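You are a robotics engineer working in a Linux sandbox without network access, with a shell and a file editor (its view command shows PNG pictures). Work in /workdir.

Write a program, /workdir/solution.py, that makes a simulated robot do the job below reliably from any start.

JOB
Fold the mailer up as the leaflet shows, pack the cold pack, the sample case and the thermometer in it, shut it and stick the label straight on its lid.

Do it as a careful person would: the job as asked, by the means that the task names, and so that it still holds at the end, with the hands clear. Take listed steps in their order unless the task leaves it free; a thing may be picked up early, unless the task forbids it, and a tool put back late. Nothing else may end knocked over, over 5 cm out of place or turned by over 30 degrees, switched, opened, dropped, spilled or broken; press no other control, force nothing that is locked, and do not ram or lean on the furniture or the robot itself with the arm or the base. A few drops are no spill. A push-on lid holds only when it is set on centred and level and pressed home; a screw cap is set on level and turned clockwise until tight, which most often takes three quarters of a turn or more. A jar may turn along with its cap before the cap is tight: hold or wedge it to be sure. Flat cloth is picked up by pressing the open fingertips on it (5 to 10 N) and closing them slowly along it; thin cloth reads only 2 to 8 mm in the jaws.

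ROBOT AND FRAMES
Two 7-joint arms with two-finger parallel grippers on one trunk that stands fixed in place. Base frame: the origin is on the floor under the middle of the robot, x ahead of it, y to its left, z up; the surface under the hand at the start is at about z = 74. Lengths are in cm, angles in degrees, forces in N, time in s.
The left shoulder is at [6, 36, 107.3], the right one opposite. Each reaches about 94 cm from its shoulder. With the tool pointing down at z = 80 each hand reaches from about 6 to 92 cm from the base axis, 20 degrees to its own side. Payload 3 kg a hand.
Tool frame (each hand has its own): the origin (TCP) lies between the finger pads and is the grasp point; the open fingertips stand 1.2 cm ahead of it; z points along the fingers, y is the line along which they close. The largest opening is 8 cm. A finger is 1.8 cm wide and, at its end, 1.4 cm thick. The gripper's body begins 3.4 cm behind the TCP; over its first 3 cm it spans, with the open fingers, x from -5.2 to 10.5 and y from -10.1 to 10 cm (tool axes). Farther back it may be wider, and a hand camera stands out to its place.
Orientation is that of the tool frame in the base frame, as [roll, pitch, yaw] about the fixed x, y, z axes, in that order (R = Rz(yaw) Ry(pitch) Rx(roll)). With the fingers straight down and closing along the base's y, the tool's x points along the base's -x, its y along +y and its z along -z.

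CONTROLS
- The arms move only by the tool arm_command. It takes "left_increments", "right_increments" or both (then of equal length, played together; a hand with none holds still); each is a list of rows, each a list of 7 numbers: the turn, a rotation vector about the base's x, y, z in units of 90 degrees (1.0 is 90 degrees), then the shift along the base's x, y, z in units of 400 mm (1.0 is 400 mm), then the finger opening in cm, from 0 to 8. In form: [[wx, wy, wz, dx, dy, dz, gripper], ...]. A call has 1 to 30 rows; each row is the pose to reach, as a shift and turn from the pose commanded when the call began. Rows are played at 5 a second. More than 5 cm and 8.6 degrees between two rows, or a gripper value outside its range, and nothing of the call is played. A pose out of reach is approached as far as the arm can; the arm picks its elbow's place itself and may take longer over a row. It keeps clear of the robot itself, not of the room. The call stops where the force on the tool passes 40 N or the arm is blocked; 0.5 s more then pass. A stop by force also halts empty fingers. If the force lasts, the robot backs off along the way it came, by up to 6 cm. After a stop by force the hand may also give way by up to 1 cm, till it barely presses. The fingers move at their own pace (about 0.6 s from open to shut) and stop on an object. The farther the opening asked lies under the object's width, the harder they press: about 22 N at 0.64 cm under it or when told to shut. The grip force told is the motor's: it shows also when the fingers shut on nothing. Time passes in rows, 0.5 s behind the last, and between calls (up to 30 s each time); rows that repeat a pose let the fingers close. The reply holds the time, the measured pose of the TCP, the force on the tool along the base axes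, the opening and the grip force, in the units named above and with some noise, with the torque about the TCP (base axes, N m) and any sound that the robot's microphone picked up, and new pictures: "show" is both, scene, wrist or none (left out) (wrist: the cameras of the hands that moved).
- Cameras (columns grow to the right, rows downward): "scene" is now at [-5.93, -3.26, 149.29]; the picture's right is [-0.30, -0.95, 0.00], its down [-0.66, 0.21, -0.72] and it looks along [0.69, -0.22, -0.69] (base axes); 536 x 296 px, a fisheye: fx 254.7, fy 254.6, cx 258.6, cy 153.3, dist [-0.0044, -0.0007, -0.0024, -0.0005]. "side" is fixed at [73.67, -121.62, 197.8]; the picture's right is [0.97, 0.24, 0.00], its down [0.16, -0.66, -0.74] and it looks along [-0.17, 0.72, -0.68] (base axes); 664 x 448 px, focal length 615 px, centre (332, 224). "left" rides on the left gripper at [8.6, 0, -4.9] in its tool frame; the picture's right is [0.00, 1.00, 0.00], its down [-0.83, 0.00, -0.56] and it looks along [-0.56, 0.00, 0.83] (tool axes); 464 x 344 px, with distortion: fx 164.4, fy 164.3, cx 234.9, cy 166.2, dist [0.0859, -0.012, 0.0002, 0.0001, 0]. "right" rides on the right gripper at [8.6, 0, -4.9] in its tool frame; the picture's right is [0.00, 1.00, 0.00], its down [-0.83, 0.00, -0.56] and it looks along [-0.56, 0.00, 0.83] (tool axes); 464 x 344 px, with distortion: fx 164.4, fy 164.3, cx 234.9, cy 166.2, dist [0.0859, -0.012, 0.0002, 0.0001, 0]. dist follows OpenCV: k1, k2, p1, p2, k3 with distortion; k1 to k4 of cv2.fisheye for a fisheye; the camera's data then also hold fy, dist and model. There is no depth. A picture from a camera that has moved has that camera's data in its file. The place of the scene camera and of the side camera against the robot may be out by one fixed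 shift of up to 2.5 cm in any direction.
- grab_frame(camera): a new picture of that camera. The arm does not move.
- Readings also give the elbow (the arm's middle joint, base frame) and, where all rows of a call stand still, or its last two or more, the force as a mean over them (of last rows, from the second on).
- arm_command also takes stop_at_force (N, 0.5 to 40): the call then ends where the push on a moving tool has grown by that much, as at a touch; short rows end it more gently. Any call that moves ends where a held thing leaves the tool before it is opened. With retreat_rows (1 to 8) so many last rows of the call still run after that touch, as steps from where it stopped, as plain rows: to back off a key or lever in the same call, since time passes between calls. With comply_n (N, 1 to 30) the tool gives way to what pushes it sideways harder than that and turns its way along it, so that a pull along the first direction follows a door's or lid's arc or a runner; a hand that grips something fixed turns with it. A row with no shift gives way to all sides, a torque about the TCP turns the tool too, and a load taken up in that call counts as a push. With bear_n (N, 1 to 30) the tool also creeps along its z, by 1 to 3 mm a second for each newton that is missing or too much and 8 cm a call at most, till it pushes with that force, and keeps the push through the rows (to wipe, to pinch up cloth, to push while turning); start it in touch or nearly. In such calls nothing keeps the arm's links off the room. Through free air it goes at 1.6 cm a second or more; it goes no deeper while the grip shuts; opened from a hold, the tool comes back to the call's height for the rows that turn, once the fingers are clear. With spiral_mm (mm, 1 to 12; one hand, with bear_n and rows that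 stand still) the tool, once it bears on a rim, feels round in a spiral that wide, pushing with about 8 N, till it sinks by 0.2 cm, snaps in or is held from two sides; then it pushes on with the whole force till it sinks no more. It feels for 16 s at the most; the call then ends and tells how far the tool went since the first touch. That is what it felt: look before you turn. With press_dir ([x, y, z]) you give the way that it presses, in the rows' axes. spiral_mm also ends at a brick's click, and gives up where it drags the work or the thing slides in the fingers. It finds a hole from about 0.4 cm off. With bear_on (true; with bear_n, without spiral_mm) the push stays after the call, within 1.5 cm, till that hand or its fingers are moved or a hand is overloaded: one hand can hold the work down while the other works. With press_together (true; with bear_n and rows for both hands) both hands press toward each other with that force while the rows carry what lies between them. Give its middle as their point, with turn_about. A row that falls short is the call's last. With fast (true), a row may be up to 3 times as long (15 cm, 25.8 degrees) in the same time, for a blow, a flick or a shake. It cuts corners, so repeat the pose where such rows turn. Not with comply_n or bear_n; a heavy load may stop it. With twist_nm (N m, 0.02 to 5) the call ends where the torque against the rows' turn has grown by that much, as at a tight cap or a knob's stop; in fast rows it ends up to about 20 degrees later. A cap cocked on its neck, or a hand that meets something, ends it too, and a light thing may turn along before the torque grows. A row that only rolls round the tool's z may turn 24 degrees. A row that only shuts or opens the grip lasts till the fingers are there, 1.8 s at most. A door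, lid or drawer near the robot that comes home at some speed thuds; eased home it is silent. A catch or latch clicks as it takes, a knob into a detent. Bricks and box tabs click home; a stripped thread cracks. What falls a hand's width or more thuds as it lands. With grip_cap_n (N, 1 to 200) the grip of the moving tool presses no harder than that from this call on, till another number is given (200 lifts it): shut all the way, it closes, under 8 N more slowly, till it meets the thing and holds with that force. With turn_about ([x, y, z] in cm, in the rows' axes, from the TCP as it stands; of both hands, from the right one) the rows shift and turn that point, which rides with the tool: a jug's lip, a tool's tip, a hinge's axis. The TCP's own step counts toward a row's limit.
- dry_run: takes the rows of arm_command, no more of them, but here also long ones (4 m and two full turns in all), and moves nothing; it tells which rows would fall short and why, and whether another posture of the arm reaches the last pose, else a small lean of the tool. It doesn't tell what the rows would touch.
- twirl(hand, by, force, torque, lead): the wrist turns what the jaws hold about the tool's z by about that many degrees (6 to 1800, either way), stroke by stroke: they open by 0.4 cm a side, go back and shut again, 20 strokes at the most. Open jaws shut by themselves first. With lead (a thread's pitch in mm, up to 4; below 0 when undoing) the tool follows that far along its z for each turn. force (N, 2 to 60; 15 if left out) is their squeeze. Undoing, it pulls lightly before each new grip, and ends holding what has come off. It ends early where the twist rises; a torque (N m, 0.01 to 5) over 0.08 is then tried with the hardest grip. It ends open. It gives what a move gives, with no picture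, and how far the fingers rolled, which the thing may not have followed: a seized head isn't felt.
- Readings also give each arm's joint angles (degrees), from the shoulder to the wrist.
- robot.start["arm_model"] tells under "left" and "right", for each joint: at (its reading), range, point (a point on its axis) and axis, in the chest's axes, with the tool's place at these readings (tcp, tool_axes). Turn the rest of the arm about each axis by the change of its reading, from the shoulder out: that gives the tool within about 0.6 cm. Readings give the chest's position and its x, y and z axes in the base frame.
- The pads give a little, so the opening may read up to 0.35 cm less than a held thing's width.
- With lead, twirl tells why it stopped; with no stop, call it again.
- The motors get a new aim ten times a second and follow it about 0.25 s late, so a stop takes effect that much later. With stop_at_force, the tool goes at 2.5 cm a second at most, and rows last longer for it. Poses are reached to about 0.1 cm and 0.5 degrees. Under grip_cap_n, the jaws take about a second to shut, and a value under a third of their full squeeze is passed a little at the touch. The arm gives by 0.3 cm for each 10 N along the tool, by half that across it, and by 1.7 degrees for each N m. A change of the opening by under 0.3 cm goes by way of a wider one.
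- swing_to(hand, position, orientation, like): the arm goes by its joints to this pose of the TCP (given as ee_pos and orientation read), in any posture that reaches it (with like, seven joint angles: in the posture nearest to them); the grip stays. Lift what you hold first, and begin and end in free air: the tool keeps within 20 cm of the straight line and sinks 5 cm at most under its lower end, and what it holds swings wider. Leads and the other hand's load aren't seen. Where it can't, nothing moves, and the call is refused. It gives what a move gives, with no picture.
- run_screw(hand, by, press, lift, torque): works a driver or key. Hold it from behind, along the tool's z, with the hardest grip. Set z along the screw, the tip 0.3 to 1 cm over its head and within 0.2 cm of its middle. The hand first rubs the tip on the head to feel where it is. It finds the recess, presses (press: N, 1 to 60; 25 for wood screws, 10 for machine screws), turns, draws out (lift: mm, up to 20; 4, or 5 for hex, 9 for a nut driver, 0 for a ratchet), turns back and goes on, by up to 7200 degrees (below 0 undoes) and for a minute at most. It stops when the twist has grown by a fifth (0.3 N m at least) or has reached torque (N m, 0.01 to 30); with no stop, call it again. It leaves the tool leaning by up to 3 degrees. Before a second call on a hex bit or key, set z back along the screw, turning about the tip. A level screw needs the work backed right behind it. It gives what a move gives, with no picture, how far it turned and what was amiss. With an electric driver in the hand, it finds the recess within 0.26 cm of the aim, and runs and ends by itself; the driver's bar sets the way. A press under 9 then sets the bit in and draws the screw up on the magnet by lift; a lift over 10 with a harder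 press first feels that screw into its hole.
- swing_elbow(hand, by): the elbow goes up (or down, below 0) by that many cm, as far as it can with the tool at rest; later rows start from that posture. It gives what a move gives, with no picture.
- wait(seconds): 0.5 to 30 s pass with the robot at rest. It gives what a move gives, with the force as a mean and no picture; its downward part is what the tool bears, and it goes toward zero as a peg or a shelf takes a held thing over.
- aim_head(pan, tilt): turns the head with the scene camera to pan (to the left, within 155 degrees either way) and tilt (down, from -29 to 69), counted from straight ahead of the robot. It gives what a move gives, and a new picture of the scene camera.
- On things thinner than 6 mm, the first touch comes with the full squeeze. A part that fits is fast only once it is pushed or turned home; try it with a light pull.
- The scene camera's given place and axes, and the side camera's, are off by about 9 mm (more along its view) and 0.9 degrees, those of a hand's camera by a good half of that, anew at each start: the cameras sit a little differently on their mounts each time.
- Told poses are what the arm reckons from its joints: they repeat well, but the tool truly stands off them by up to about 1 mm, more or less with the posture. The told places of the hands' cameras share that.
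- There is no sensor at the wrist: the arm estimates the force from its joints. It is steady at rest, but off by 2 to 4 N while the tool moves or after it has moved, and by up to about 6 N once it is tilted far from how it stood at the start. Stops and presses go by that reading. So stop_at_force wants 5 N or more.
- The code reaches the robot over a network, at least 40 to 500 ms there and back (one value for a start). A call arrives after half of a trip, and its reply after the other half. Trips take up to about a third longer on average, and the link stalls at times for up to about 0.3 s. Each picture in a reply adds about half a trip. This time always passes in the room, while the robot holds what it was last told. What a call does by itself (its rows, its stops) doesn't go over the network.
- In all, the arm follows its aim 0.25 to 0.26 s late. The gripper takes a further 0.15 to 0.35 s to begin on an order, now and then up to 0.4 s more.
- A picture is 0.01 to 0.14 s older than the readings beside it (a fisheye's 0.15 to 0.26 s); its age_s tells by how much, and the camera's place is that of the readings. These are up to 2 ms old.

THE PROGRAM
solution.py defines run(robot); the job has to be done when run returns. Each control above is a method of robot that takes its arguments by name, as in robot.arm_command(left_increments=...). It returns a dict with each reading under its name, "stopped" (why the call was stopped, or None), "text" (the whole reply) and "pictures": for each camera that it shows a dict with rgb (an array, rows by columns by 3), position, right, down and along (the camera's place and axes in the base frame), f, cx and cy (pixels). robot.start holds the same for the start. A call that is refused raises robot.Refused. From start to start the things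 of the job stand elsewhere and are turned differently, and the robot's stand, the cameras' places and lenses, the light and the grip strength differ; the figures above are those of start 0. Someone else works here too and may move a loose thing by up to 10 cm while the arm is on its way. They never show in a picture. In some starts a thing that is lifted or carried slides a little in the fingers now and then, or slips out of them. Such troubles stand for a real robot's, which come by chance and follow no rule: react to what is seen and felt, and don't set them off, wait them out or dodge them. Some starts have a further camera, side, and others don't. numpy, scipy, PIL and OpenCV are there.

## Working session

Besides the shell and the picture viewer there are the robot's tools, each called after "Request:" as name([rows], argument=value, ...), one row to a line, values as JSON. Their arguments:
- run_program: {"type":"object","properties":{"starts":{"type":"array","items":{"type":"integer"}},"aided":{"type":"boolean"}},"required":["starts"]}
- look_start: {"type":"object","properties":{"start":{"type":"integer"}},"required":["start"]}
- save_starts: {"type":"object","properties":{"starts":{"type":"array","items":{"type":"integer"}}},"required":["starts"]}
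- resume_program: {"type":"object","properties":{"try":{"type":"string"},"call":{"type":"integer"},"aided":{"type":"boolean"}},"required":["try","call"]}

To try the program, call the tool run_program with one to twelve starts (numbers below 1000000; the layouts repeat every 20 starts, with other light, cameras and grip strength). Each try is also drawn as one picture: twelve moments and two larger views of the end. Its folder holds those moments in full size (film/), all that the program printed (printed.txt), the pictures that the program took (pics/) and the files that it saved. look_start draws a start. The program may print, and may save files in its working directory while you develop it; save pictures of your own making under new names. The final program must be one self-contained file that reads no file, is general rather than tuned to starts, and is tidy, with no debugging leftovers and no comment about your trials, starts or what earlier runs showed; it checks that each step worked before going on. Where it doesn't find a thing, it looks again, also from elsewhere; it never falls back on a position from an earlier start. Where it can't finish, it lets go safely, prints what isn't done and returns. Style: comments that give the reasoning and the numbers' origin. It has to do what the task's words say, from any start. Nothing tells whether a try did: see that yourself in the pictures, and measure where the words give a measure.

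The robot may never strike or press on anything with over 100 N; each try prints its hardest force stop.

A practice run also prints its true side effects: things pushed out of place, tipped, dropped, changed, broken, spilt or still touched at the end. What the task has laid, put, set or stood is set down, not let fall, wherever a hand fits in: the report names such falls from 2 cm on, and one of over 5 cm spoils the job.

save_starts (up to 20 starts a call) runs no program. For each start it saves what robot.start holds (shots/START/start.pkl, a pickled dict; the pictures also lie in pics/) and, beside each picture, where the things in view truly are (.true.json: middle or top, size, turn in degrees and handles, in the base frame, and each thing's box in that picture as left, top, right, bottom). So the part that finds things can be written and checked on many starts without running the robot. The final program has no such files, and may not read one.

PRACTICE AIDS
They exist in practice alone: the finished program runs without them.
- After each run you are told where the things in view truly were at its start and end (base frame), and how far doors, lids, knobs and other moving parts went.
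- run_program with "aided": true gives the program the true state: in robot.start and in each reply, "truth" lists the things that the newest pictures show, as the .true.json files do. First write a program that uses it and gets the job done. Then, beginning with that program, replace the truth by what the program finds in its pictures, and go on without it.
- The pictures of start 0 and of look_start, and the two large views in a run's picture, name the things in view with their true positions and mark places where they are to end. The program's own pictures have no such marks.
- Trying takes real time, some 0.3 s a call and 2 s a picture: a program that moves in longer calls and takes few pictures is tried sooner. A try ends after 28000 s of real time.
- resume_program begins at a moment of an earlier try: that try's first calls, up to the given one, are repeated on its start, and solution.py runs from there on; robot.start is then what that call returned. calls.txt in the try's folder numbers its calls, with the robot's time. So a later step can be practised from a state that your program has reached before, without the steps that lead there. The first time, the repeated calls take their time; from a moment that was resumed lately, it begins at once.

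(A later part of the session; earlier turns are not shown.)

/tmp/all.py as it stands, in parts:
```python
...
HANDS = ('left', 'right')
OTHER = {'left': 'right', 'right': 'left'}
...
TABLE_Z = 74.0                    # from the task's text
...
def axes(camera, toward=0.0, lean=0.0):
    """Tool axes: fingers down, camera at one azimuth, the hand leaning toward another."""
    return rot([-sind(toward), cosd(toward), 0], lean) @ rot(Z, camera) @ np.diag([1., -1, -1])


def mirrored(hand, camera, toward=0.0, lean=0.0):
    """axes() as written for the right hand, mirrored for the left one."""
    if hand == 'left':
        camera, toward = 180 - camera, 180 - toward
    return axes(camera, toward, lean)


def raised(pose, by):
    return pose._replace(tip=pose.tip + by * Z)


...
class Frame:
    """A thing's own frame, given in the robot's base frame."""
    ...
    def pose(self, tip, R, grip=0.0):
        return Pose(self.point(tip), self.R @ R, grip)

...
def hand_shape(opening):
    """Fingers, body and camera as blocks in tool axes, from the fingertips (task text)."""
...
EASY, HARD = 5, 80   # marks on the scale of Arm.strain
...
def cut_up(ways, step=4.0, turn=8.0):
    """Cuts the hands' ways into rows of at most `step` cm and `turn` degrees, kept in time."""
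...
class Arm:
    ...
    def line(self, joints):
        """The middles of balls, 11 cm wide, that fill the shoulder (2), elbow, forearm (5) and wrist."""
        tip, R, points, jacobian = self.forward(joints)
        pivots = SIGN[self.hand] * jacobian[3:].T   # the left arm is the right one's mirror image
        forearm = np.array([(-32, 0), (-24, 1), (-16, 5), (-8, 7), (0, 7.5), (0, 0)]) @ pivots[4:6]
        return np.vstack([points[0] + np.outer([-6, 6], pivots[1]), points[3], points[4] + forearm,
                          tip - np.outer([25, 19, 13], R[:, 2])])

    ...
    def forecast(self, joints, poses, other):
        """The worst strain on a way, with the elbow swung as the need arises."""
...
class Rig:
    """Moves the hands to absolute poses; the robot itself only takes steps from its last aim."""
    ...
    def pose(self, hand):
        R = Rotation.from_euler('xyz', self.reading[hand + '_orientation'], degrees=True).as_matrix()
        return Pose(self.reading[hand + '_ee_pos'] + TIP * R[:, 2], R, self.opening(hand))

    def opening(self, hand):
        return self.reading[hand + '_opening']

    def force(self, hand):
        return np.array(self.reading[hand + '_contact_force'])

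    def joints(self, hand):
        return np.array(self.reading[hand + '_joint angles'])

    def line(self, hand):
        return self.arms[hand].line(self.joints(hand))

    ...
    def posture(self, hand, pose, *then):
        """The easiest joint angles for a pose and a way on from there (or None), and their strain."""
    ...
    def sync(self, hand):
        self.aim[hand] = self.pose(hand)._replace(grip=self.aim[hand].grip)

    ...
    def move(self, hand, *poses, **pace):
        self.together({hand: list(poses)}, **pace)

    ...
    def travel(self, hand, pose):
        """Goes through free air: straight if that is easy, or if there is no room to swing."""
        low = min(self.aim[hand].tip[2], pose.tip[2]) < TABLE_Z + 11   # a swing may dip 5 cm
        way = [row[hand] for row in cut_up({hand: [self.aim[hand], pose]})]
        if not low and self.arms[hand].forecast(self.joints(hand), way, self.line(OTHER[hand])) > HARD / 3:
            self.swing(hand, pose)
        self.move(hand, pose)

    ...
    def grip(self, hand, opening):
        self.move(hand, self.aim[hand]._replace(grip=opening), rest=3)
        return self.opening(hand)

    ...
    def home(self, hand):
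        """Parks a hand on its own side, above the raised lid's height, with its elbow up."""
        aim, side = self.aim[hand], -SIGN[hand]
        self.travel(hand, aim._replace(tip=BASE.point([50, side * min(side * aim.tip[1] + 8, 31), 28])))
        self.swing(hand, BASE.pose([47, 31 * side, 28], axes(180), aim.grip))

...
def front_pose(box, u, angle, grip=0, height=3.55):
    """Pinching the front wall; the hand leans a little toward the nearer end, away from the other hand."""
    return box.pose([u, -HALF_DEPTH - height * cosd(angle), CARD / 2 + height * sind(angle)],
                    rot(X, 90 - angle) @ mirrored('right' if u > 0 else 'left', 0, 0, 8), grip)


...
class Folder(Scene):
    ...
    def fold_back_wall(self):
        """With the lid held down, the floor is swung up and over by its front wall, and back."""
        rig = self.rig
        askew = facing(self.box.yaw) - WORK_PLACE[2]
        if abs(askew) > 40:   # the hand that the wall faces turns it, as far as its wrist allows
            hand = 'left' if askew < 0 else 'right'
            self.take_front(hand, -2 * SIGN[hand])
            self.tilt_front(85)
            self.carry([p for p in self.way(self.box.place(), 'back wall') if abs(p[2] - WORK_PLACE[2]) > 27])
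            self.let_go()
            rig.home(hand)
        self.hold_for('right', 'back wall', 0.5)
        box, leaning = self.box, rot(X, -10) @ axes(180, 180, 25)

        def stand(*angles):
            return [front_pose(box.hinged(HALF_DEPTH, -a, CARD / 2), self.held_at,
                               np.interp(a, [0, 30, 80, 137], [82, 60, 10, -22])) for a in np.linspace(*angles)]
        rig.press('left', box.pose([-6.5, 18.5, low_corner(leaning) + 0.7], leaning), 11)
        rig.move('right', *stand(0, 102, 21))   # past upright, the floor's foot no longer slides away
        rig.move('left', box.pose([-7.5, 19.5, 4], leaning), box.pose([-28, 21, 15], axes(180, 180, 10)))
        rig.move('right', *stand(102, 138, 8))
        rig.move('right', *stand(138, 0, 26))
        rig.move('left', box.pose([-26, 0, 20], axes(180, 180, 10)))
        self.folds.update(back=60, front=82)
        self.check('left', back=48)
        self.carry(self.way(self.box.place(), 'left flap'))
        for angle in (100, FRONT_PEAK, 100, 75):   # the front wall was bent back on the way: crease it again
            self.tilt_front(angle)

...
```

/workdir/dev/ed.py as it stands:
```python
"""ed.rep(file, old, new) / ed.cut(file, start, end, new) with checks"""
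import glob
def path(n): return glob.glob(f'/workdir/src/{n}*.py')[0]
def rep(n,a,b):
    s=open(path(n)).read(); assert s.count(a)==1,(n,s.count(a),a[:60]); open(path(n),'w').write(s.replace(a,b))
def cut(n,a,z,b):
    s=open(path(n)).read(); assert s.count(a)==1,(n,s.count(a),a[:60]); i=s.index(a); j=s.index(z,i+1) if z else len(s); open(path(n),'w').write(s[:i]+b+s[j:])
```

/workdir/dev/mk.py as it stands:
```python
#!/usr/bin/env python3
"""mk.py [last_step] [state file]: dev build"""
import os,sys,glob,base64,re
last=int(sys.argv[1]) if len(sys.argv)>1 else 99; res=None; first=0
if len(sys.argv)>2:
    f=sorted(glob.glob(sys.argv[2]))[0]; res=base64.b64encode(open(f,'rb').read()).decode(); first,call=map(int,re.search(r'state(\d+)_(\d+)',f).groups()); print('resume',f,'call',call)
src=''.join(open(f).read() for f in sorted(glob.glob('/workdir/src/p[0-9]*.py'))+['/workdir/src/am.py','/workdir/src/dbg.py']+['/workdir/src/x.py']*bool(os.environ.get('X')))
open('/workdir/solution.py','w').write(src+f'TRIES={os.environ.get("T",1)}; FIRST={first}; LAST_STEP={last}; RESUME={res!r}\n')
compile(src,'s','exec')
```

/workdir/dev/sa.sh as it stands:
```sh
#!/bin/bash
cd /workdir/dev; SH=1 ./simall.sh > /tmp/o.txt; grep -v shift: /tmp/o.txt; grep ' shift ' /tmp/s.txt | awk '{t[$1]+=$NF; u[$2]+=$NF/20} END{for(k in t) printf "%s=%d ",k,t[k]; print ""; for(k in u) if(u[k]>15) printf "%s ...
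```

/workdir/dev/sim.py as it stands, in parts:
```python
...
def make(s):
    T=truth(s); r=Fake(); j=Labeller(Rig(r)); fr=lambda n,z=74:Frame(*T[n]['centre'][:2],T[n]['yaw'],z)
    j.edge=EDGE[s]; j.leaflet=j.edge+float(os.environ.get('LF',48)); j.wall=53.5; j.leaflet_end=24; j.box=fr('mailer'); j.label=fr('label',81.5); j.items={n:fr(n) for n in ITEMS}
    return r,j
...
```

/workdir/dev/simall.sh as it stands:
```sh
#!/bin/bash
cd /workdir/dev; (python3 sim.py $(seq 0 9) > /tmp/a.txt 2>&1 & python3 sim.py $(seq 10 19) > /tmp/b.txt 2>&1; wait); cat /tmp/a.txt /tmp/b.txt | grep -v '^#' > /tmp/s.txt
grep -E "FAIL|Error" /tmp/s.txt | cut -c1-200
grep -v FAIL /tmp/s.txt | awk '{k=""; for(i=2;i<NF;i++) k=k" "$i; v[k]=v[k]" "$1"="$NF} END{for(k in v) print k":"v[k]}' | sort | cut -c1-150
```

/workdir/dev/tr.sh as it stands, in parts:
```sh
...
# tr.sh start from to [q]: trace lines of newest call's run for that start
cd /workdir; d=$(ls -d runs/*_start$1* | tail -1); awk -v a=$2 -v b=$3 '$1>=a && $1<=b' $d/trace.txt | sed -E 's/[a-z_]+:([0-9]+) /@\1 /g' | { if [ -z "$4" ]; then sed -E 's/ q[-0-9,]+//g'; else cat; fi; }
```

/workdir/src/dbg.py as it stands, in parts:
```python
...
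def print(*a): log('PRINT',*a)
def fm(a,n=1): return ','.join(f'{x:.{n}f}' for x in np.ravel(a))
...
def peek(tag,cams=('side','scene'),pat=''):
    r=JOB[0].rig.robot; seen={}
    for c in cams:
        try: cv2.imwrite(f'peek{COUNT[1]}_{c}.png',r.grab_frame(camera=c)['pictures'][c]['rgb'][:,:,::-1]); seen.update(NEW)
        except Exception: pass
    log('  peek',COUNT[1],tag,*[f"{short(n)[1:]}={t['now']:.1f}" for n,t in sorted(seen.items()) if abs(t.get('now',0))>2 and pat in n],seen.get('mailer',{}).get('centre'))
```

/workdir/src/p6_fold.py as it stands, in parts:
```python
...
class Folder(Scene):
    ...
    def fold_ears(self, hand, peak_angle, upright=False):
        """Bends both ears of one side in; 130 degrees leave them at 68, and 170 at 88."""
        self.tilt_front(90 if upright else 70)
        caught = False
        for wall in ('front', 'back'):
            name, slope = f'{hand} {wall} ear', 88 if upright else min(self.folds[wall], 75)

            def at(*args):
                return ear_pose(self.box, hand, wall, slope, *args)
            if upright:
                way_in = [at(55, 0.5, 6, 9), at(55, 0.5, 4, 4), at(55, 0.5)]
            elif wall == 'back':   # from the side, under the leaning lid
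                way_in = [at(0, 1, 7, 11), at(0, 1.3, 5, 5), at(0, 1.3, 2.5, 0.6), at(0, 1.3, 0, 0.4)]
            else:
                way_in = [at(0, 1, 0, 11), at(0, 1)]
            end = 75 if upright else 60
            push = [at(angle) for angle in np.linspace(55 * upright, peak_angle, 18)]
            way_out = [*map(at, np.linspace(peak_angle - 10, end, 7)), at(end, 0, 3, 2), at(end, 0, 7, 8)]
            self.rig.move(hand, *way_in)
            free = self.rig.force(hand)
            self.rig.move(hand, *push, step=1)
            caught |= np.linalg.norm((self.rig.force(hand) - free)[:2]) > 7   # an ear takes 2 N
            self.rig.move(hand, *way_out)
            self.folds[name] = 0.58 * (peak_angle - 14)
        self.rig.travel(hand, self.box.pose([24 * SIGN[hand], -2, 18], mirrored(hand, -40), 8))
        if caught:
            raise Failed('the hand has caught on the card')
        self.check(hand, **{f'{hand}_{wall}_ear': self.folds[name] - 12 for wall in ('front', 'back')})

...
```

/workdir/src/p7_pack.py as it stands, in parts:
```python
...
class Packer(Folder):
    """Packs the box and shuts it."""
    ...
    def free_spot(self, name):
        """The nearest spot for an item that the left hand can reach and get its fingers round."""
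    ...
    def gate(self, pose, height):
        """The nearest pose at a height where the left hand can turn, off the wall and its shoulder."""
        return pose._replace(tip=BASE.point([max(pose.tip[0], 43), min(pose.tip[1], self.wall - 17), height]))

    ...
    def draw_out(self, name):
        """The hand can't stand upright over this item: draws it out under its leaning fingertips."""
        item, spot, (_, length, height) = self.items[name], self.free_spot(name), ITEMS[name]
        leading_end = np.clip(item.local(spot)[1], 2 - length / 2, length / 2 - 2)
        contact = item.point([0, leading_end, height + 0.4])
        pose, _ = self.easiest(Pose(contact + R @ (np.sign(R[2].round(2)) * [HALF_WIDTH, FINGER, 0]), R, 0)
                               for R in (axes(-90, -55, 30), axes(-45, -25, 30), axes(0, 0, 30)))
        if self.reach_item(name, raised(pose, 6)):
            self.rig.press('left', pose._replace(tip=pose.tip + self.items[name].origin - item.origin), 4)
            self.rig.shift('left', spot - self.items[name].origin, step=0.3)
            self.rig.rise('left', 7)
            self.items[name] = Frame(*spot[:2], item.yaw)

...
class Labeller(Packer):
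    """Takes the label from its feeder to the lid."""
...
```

```bash
cd /workdir/dev; cat > e.py <<'E'
from ed import *
rep('p5',"'left', 0, 0, 8), grip)","'left', 0, 0, 1.5 * abs(u) - 2.5), grip)")
rep('p5',"the hand leans a little toward the nearer end, away from the other hand","near an end the hand leans outward, to make room for the other one")
E
python3 e.py; cat > v.py <<'E'
from sim import *
r,j=make(4)
for h in HANDS: j.rig.home(h)
j.box=Frame(47,1,-90); j.folds['right outer']=90; del j.items['cold pack']
_e=Packer.easiest
def e(s,poses):
    poses=list(poses)
    for p in poses:
        way=s.gate(p,16),raised(p,6),p; q,st=s.rig.posture('left',*way); q2,st2=s.rig.posture('left',p)
        print(fm(p.tip),'gap %.1f'%(s.wall-(p.tip+np.concatenate(hand_shape(0))@p.R.T)[:,1].max()),fm(q,0),round(st),'|',fm(q2,0),round(st2))
    return _e(s,poses)
Packer.easiest=e
print(j.free_spot('sample case'))
try: j.draw_out('sample case')
except Failed as x: print(x)
E
python3 v.py; (python3 sim.py 8 11 > /tmp/a.txt & python3 sim.py 10 7 >/tmp/b.txt; wait); cat /tmp/a.txt /tmp/b.txt
```

```text
[43. 40. 74.]
41.6,44.9,77.2 gap 6.1 -53,-4,62,146,-21,59,113 27 | 33,21,-36,149,-25,33,110 3
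41.5,43.8,77.1 gap 0.3 91,43,-87,139,29,73,112 13 | 59,40,-57,142,28,48,111 6
42.2,44.2,76.8 gap -1.0 -3,3,3,138,-0,68,-180 5 | 0,22,-10,138,-2,49,-189 0
8 FAIL bend the right ears the arm cannot go that way bend_right_ears:1436 fold_ears:1341 tilt_front:1211 move:652 together:625 easy_rows:616
# 8 calls 233 19s
8 lift_front_wall:1301 near 12.8
8 bend_right_ears:1436 tilt_front:1211 l q4 1.9
# 11 calls 509 30s
# 10 calls 490 29s
10 fold_back_wall:1329 near 12.7
# 7 calls 520 28s
7 lift_front_wall:1301 near 12.9
7 lock_right_side:1463 roll_flap:1395 near 13.0
```

```bash
cd /workdir/dev; cat > e.py <<'E'
from ed import *
rep('p6',"90 if upright else 70","90 if upright else 75")
rep('p7',"(axes(-90, -55, 30), axes(-45, -25, 30), axes(0, 0, 30))","(axes(90, -70, 30), axes(-110, -70, 30), axes(-90, -55, 30), axes(0, 0, 30))")
E
python3 e.py; ./sa.sh; cd ..; T=3 dev/mk.py
```

```text
3 FAIL fold the back wall a pose is out of reach fold_back_wall:1319 let_go:1206 rise:669 travel:663 move:652 together:625 easy_rows:606
 bend_right_ears:1436 tilt_front:1211 l q6: 8=3.9
 fold_back_wall:1329 near: 2=13.0 6=12.9 9=12.9 10=12.7 14=12.8 15=12.9 16=12.5 17=12.8 18=12.7 19=12.5
 lift_front_wall:1300 near: 3=12.1
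 lift_front_wall:1301 near: 1=12.3 2=12.9 3=11.5 4=12.4 6=12.8 7=12.9 8=12.8 9=13.0 12=12.8 13=12.9 14=11.6 15=12.7 16=12.9 17=12.2 19=11.8
 lift_front_wall:1304 near: 3=12.5
 lock_right_side:1463 roll_flap:1395 near: 7=13.0 15=13.0
 pack:1626 draw_out:1538 l own: 7=11.1
 pack:1626 draw_out:1538 l q4: 7=2.5
 pack:1626 draw_out:1538 l q7: 7=3.0
0=686 1=472 2=675 3=446 4=299 6=563 7=1186 8=710 9=701 10=489 11=1062 12=530 13=560 14=605 15=530 16=380 17=347 18=774 19=483 
fold_back_wall:1328=86 fold_back_wall:1329=25 fold_tuck:1679=27 shut_lid:1707=16 pack:1626=73 press_label:1823=18 lock_right_side:1463=53 fold_left_ears:1427=35 fold_right_ears:1454=154 lift_front_wall:1301=22 23:29:31
```

```bash
cd /workdir/dev; cat > e.py <<'E'
from ed import *
rep('p6',"WORK_PLACE[2]) > 27]","WORK_PLACE[2]) > 31]")
rep('p3','''        low = min(self.aim[hand].tip[2], pose.tip[2]) < TABLE_Z + 11   # a swing may dip 5 cm
        way = [row[hand] for row in cut_up({hand: [self.aim[hand], pose]})]
        if not low and self.arms[hand].forecast(self.joints(hand), way, self.line(OTHER[hand])) > HARD / 3:
''','''        height = min(self.aim[hand].tip[2], pose.tip[2]) - TABLE_Z   # a swing may dip by up to 5 cm
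        way = [row[hand] for row in cut_up({hand: [self.aim[hand], pose]})]
        strain = self.arms[hand].forecast(self.joints(hand), way, self.line(OTHER[hand]))
        if height > 8.5 and strain > (HARD / 3 if height > 11 else HARD):
''')
E
python3 e.py; python3 sim.py 3; cd ..; for s in 40 41 42; do echo $s; grep roll_flap runs/075_start$s/trace.txt | head -32 | sed -E 's/lock_left_side:[0-9]+ roll_flap//; s/ q[-0-9,]+//g' | cut -c1-110; done
```

```text
# 3 calls 547 29s
3 lift_front_wall:1301 near 12.1
3 lift_front_wall:1302 near 11.5
3 lift_front_wall:1305 near 12.5
40
282 :1345 l:47.93,24.20,81.30 f0,-2,0 o3.97 r:48.11,-13.54,80.32 f1,-2,12 o1.18
283 :1346 l:47.90,9.34,82.81 f-0,3,1 o3.94 r:48.09,-13.57,80.27 f2,-4,11 o1.15
284 :1348 l:47.88,9.30,82.78 f-0,3,1 o3.94 r:48.08,-13.49,80.45 f1,-2,4 o1.22
285 :1349 l:47.93,7.81,78.34 f-1,-3,0 o3.17 r:48.03,-13.42,80.59 f2,1,6 o1.22
286 :1352 l:47.96,8.32,78.34 f-1,1,1 o2.34 r:47.99,-13.37,80.50 f0,0,8 o1.25
287 :1354 l:47.95,8.30,78.30 f-1,-0,-0 o2.34 r:47.97,-19.41,90.75 f1,1,2 o1.25
288 :1355 l:47.97,8.47,78.48 f-1,1,4 o1.7 r:47.99,-19.39,90.76 f1,1,2 o1.25
289 :1362 l:48.00,8.73,78.52 f-0,-1,2 o1.12 r:47.99,-19.38,90.76 f-0,2,2 o1.25
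290 :1362 l:47.97,9.10,78.53 f0,0,3 o1.12 r:47.99,-19.39,90.76 f0,1,2 o1.25
291 :1362 l:47.96,8.98,78.51 f1,-2,3 o1.09 r:47.99,-19.39,90.76 f-0,1,2 o1.25
292 :1362 l:47.98,8.95,78.50 f1,0,4 o0.99 r:47.99,-19.39,90.76 f0,1,2 o1.25
293 :1365 l:47.99,8.89,78.50 f-1,-2,1 o0.9 r:47.99,-19.38,90.76 f1,0,2 o1.25
294 :1365 l:47.97,8.86,78.61 f-2,3,3 o0.96 r:47.99,-19.39,90.76 f1,1,1 o1.25
295 :1369 l:47.95,8.88,78.45 f-1,2,-0 o1.47 r:47.99,-19.39,90.76 f0,0,1 o1.25
296 :1370 l:48.02,8.91,77.38 f-2,-1,13 o1.38 r:47.97,-19.40,90.77 f-0,-0,2 o1.25
297 :1369 l:48.04,9.04,77.39 f-3,2,14 o0.9 r:47.97,-19.39,90.77 f0,0,2 o1.25
298 :1370 l:48.04,9.04,77.39 f-4,0,16 o0.9 r:47.97,-19.39,90.77 f0,0,2 o1.25
299 :1369 l:48.03,9.03,77.41 f-0,-2,-1 o1.41 r:47.99,-19.39,90.76 f0,1,3 o1.25
300 :1370 l:48.06,9.00,77.37 f-5,3,19 o1.41 r:47.96,-19.38,90.78 f1,1,2 o1.25
301 :1369 l:48.07,9.03,77.37 f-1,0,0 o1.22 r:48.00,-19.39,90.76 f1,1,2 o1.25
302 :1369 l:48.08,9.01,77.40 f-2,-2,2 o1.31 r:47.99,-19.39,90.76 f0,1,2 o1.25
303 :1370 l:48.10,8.93,77.38 f-7,4,22 o1.34 r:47.96,-19.39,90.78 f1,1,2 o1.25
304 :1369 l:48.15,9.02,77.42 f-1,0,1 o0.9 r:48.00,-19.40,90.75 f0,1,2 o1.25
305 :1369 l:48.16,8.90,77.41 f-2,1,0 o1.31 r:47.99,-19.39,90.76 f0,1,1 o1.25
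306 :1370 l:48.17,8.89,77.38 f-4,4,24 o1.34 r:47.96,-19.39,90.78 f0,1,2 o1.25
307 :1369 l:48.17,8.93,77.38 f-4,8,23 o1.22 r:47.95,-19.39,90.79 f-0,1,2 o1.25
308 :1370 l:48.18,8.93,77.38 f-2,6,25 o1.18 r:47.96,-19.39,90.78 f-1,1,2 o1.25
309 :1371 l:48.19,8.90,77.44 f-1,-1,-0 o3.01 r:47.99,-19.39,90.76 f0,1,3 o1.25
310 :1372 l:47.90,8.97,87.13 f0,-2,-2 o3.01 r:48.01,-19.39,90.75 f0,-0,2 o1.25
41
268 :1345 l:47.66,26.20,81.36 f1,2,2 o3.95 r:48.11,-11.53,80.28 f-3,-3,11 o1.12
269 :1346 l:47.75,11.37,82.77 f1,6,1 o3.95 r:48.09,-11.59,80.26 f-2,-3,10 o1.12
270 :1348 l:47.78,11.32,82.79 f3,4,0 o3.95 r:48.01,-11.47,80.41 f-0,-3,2 o1.15
271 :1349 l:47.71,9.86,78.40 f-0,0,2 o3.18 r:47.99,-11.39,80.50 f-1,-1,5 o1.19
272 :1352 l:47.78,10.39,78.38 f1,2,2 o2.34 r:47.98,-11.39,80.45 f-1,-1,3 o1.19
273 :1354 l:47.74,10.34,78.36 f-0,1,2 o2.34 r:47.96,-17.39,90.74 f-2,0,-1 o1.19
274 :1355 l:47.81,10.57,78.53 f1,2,5 o1.61 r:48.00,-17.40,90.76 f-2,1,0 o1.19
275 :1362 l:47.76,10.80,78.57 f1,1,4 o0.98 r:48.00,-17.40,90.76 f-2,-0,-0 o1.19
276 :1362 l:47.78,11.20,78.57 f3,1,4 o0.98 r:48.00,-17.40,90.76 f-2,1,-0 o1.19
277 :1362 l:47.77,11.07,78.56 f2,1,5 o0.94 r:47.99,-17.41,90.75 f-2,-0,0 o1.19
278 :1362 l:47.80,11.05,78.54 f-0,1,4 o0.91 r:48.00,-17.40,90.76 f-1,0,-0 o1.19
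279 :1365 l:47.84,10.96,78.54 f1,2,4 o0.91 r:48.00,-17.40,90.75 f-1,-0,0 o1.19
280 :1365 l:47.81,10.91,78.63 f4,2,5 o0.94 r:48.00,-17.41,90.75 f-1,-1,-0 o1.19
281 :1369 l:47.74,10.98,78.53 f0,2,0 o1.26 r:48.00,-17.40,90.75 f-1,-1,0 o1.19
282 :1370 l:47.80,10.90,77.31 f-3,1,14 o1.29 r:47.98,-17.40,90.77 f-2,0,1 o1.19
283 :1369 l:47.84,10.90,77.29 f-2,2,15 o0.91 r:47.98,-17.40,90.76 f-2,-0,1 o1.19
284 :1370 l:47.84,10.90,77.29 f-2,2,14 o0.91 r:47.98,-17.40,90.76 f-2,-1,0 o1.19
285 :1371 l:47.83,10.89,77.30 f0,1,1 o3.01 r:48.00,-17.40,90.75 f-2,-0,1 o1.19
286 :1372 l:47.78,11.04,87.16 f0,1,2 o3.01 r:48.02,-17.38,90.75 f-1,-0,2 o1.19
42
235 :1345 l:47.91,22.40,81.33 f1,-1,-0 o3.98 r:48.14,-15.45,80.30 f-2,-4,9 o1.1
236 :1346 l:47.99,7.48,82.75 f0,4,0 o3.94 r:48.13,-15.55,80.23 f-1,-4,8 o1.1
237 :1348 l:48.00,7.43,82.75 f-1,4,-0 o3.96 r:48.08,-15.38,80.46 f-1,-1,1 o1.17
238 :1349 l:48.01,6.08,78.32 f0,-3,3 o3.19 r:48.06,-15.33,80.51 f-1,-0,3 o1.21
239 :1352 l:47.92,6.54,78.35 f0,1,0 o2.4 r:48.07,-15.36,80.46 f-1,0,2 o1.21
240 :1354 l:47.97,6.56,78.34 f1,-1,1 o2.38 r:48.08,-21.41,90.78 f-1,-0,-2 o1.19
241 :1355 l:47.98,6.68,78.42 f1,-1,3 o1.85 r:48.03,-21.39,90.77 f-1,-0,-2 o1.19
242 :1362 l:47.99,6.80,78.52 f-1,-1,3 o1.12 r:48.02,-21.41,90.78 f-2,-0,-2 o1.19
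243 :1362 l:47.96,7.28,78.53 f-1,-2,4 o1.08 r:48.02,-21.41,90.77 f-1,-0,-2 o1.19
244 :1362 l:47.98,7.22,78.52 f2,-1,4 o1.06 r:48.03,-21.41,90.77 f-1,-0,-1 o1.19
245 :1362 l:47.99,7.16,78.49 f-1,1,5 o0.9 r:48.03,-21.40,90.77 f-0,-1,-1 o1.19
246 :1365 l:48.01,7.16,78.47 f0,0,3 o0.92 r:48.03,-21.39,90.77 f-1,-1,-1 o1.19
247 :1365 l:47.96,7.06,78.47 f1,-1,3 o0.99 r:48.03,-21.39,90.78 f-0,-1,-1 o1.19
248 :1369 l:47.93,7.07,78.40 f0,-2,-1 o1.3 r:48.04,-21.40,90.77 f-0,-1,-1 o1.19
249 :1370 l:47.93,7.03,77.24 f-1,-0,13 o1.3 r:48.01,-21.39,90.79 f-0,-1,-0 o1.19
250 :1369 l:47.94,7.12,77.25 f1,-0,10 o0.92 r:48.02,-21.39,90.79 f-1,-1,-1 o1.19
251 :1370 l:47.95,7.13,77.25 f0,-0,8 o0.92 r:48.02,-21.39,90.79 f-0,-1,-0 o1.19
252 :1371 l:47.94,7.15,77.26 f2,-1,1 o3.01 r:48.03,-21.39,90.78 f-0,-0,-0 o1.19
253 :1372 l:47.89,7.19,87.22 f1,-1,1 o3.01 r:48.05,-21.40,90.76 f-1,-1,-1 o1.19
```

```bash
cd /workdir; ls runs/075_start40/state7*; sed -n '284,300p' runs/075_start40/calls.txt | cut -c1-100; grep -n "click" runs/075_start4[12]/log.txt | cut -c1-120; cat > src/x.py <<'E'
def run(robot):
    job=Labeller(Rig(robot)); rig=job.rig; box=job.box=Frame(48,-1,-90); h='left'; s=-1
    for g in HANDS: rig.sync(g)
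    rig.aim[h]=box.pose([-(10.45-0.45),0,3.25],mirrored(h,-90,0,-6)); rig.aim['right']=rig.aim['right']._replace(grip=1.2)
    P=lambda t: peek(f'{t} z{rig.pose(h).tip[2]-74:.2f} f{fm(rig.force(h),0)} o{rig.opening(h)} c{rig.clicks}',('side','scene','left','right'))
    P('rocked')
    rig.grip(h,1.3); P('open')
    rig.move(h, box.pose([9.95 * s, 0, 2.5], axes(-90), 1.3), step=0.2, turn=2); P('low')
    rig.move(h, box.pose([9.95 * s, 0, 1.6], axes(-90), 1.3), step=0.2, turn=2); P('press')
    rig.grip(h,0); P('shut')
E
X=1 dev/mk.py 7 'runs/075_start40/state7_2*'
```

```text
runs/075_start40/state7_265.pkl
runs/075_start40/state7_324.pkl
runs/075_start40/state7_341.pkl
284 491.2 s arm_command
285 495.7 s arm_command
286 497.1 s arm_command
287 498.4 s arm_command
288 500.3 s arm_command
289 501.9 s arm_command
290 503.6 s arm_command
291 505.2 s arm_command
292 507.0 s arm_command
293 508.7 s arm_command
294 510.3 s arm_command
295 511.7 s arm_command
296 514.2 s arm_command
297 516.3 s arm_command
298 517.2 s arm_command
299 519.4 s arm_command
300 520.2 s arm_command
runs/075_start41/log.txt:38:   TEXT 283 lock_left_side:1403 roll_flap:1369 heard: click, click
runs/075_start42/log.txt:31:   TEXT 250 lock_left_side:1403 roll_flap:1369 heard: click, click
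resume runs/075_start40/state7_265.pkl call 265
```

Request:
resume_program(try="075_start40", call=294, aided=true)

```text
start 40: the program ran to its end; ended at 521 s after 25 calls; force stops 0; side effects: send box left side is still touched; send box left inner is still touched; send box left roll is still touched; picture: runs/076_start40/film.png
truly, at the start (base frame, cm): mailer middle [49.9, 4.4, 74.1], turned 162.0 degrees; cold pack middle [59.8, 40.0, 74.9], turned -135.0 degrees; mailer inside top [49.7, 4.0, 74.3], turned 162.0 degrees; sample case middle [45.7, 44.7, 75.0], turned -59.0 degrees; thermometer middle [53.7, 23.0, 74.8], turned 170.0 degrees; label middle [50.3, -37.3, 81.5], turned -69.0 degrees; mailer back wall middle [46.9, -4.7, 74.1], turned to -0.0 degrees (shut 90.0, open 0.0); mailer right back ear middle [34.7, -0.6, 74.1], turned to 0.0 degrees (shut 90.0, open 0.0); mailer right front ear middle [40.5, 17.3, 74.1], turned to -0.0 degrees (shut 90.0, open 0.0); mailer right lid wing middle [33.0, -10.2, 74.1], turned to 0.0 degrees (shut 90.0, open 0.0); mailer lid middle [44.1, -13.6, 74.1], turned to 0.0 degrees (shut 90.0, open 0.0); mailer right outer wall middle [37.0, 8.6, 74.1], turned to 0.0 degrees (shut 90.0, open 0.0); mailer right wall top middle [33.7, 9.6, 74.1], turned to 0.0 degrees (shut 90.0, open 0.0); mailer front wall middle [52.8, 13.5, 74.1], turned to 0.0 degrees (shut 90.0, open 0.0); mailer tuck flap middle [41.3, -22.2, 74.1], turned to -0.0 degrees (shut 90.0, open 0.0); mailer right inner wall middle [30.4, 10.7, 74.1], turned to 0.0 degrees (shut 90.0, open 0.0)
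truly, at the end (base frame, cm): mailer middle [48.2, -1.1, 74.1], turned -90.0 degrees; cold pack middle [59.8, 40.0, 74.9], turned -135.0 degrees; mailer inside top [48.6, -1.1, 74.3], turned -90.0 degrees; sample case middle [45.7, 44.7, 75.0], turned -59.0 degrees; thermometer middle [60.9, 28.7, 74.8], turned 170.0 degrees; label middle [50.3, -37.3, 81.5], turned -69.0 degrees; mailer left outer wall middle [48.2, 9.3, 77.3], turned to 90.0 degrees (shut 90.0, open 0.0); mailer left inner wall middle [48.2, 8.6, 77.6], turned to 109.9 degrees (shut 90.0, open 0.0); mailer left wall top middle [48.2, 8.9, 80.6], turned to 70.2 degrees (shut 90.0, open 0.0); mailer left front ear middle [44.3, 8.9, 77.5], turned to 90.0 degrees (shut 90.0, open 0.0); mailer left back ear middle [52.1, 9.0, 77.5], turned to 90.0 degrees (shut 90.0, open 0.0); mailer right lid wing middle [56.2, -12.6, 86.7], turned to 0.3 degrees (shut 90.0, open 0.0); mailer front wall middle [41.5, -1.1, 77.3], turned to 83.4 degrees (shut 90.0, open 0.0); mailer back wall middle [55.0, -1.0, 77.3], turned to 83.4 degrees (shut 90.0, open 0.0); mailer left lid wing middle [56.1, 10.5, 86.7], turned to 0.3 degrees (shut 90.0, open 0.0); mailer right front ear middle [44.1, -12.4, 77.4], turned to 62.9 degrees (shut 90.0, open 0.0)
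truly, parts that move: mailer back wall turns from 90 (shut) to 0 (open) degrees: -0 at the start, -0.1 to 136 on the way, 83.4 at the end; mailer right back ear turns from 90 (shut) to 0 (open) degrees: 0 at the start, 0 to 132.8 on the way, 67.4 at the end; mailer right front ear turns from 90 (shut) to 0 (open) degrees: -0 at the start, -0 to 128.2 on the way, 62.9 at the end; mailer right lid wing turns from 90 (shut) to 0 (open) degrees: 0 at the start, 0 to 0.5 on the way, 0.3 at the end; mailer lid turns from 90 (shut) to 0 (open) degrees: 0 at the start, -0.8 to 0.5 on the way, -0.6 at the end; mailer right outer wall turns from 90 (shut) to 0 (open) degrees: 0 at the start, -0.9 to 2 on the way, 0.2 at the end; mailer right wall top turns from 90 (shut) to 0 (open) degrees: 0 at the start, -0.1 to 0 on the way, -0.1 at the end; mailer front wall turns from 90 (shut) to 0 (open) degrees: 0 at the start, -19.7 to 122 on the way, 83.4 at the end
```

```bash
cd /workdir; d=$(ls -d runs/* | tail -1); cat $d/log.txt | cut -c1-200; ls $d/peek*
```

```text
  peek 269 rocked z3.42 f-2,3,3 o0.96 c0 BW=83.5 FW=83.5 LBE=90.0 LFE=90.0 LIW=107.8 LOW=90.4 LWT=72.3 [48.1, -1.1, 74.2]
  peek 274 open z3.22 f-2,0,1 o1.44 c0 BW=83.1 FW=83.0 LBE=89.7 LFE=89.7 LIW=103.2 LOW=89.5 LWT=71.1 [48.1, -0.9, 74.2]
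  peek 279 low z2.62 f-1,-2,2 o1.31 c0 BW=83.1 FW=83.1 LBE=89.7 LFE=89.7 LIW=104.0 LOW=89.6 LWT=70.7 [48.1, -0.9, 74.1]
   TEXT 280  stopped in row 1 (left hand): the held thing left the tool; the commanded pose is now the measured one
  peek 285 press z2.18 f-4,-2,12 o1.34 c0 BW=83.2 FW=83.2 LBE=89.7 LFE=89.7 LIW=103.9 LOW=89.6 LWT=70.8 RFE=62.9 [48.1, -0.9, 74.1]
  peek 290 shut z2.21 f-4,2,16 o0.9 c0 BW=83.4 FW=83.4 LBE=90.0 LFE=90.0 LIW=109.9 LOW=90.0 LWT=70.1 RFE=62.9 [48.2, -1.1, 74.1]
runs/076_start40/peek265_side.png
runs/076_start40/peek266_scene.png
runs/076_start40/peek267_left.png
runs/076_start40/peek268_right.png
runs/076_start40/peek270_side.png
runs/076_start40/peek271_scene.png
runs/076_start40/peek272_left.png
runs/076_start40/peek273_right.png
runs/076_start40/peek275_side.png
runs/076_start40/peek276_scene.png
runs/076_start40/peek277_left.png
runs/076_start40/peek278_right.png
runs/076_start40/peek281_side.png
runs/076_start40/peek282_scene.png
runs/076_start40/peek283_left.png
runs/076_start40/peek284_right.png
runs/076_start40/peek286_side.png
runs/076_start40/peek287_scene.png
runs/076_start40/peek288_left.png
runs/076_start40/peek289_right.png
```

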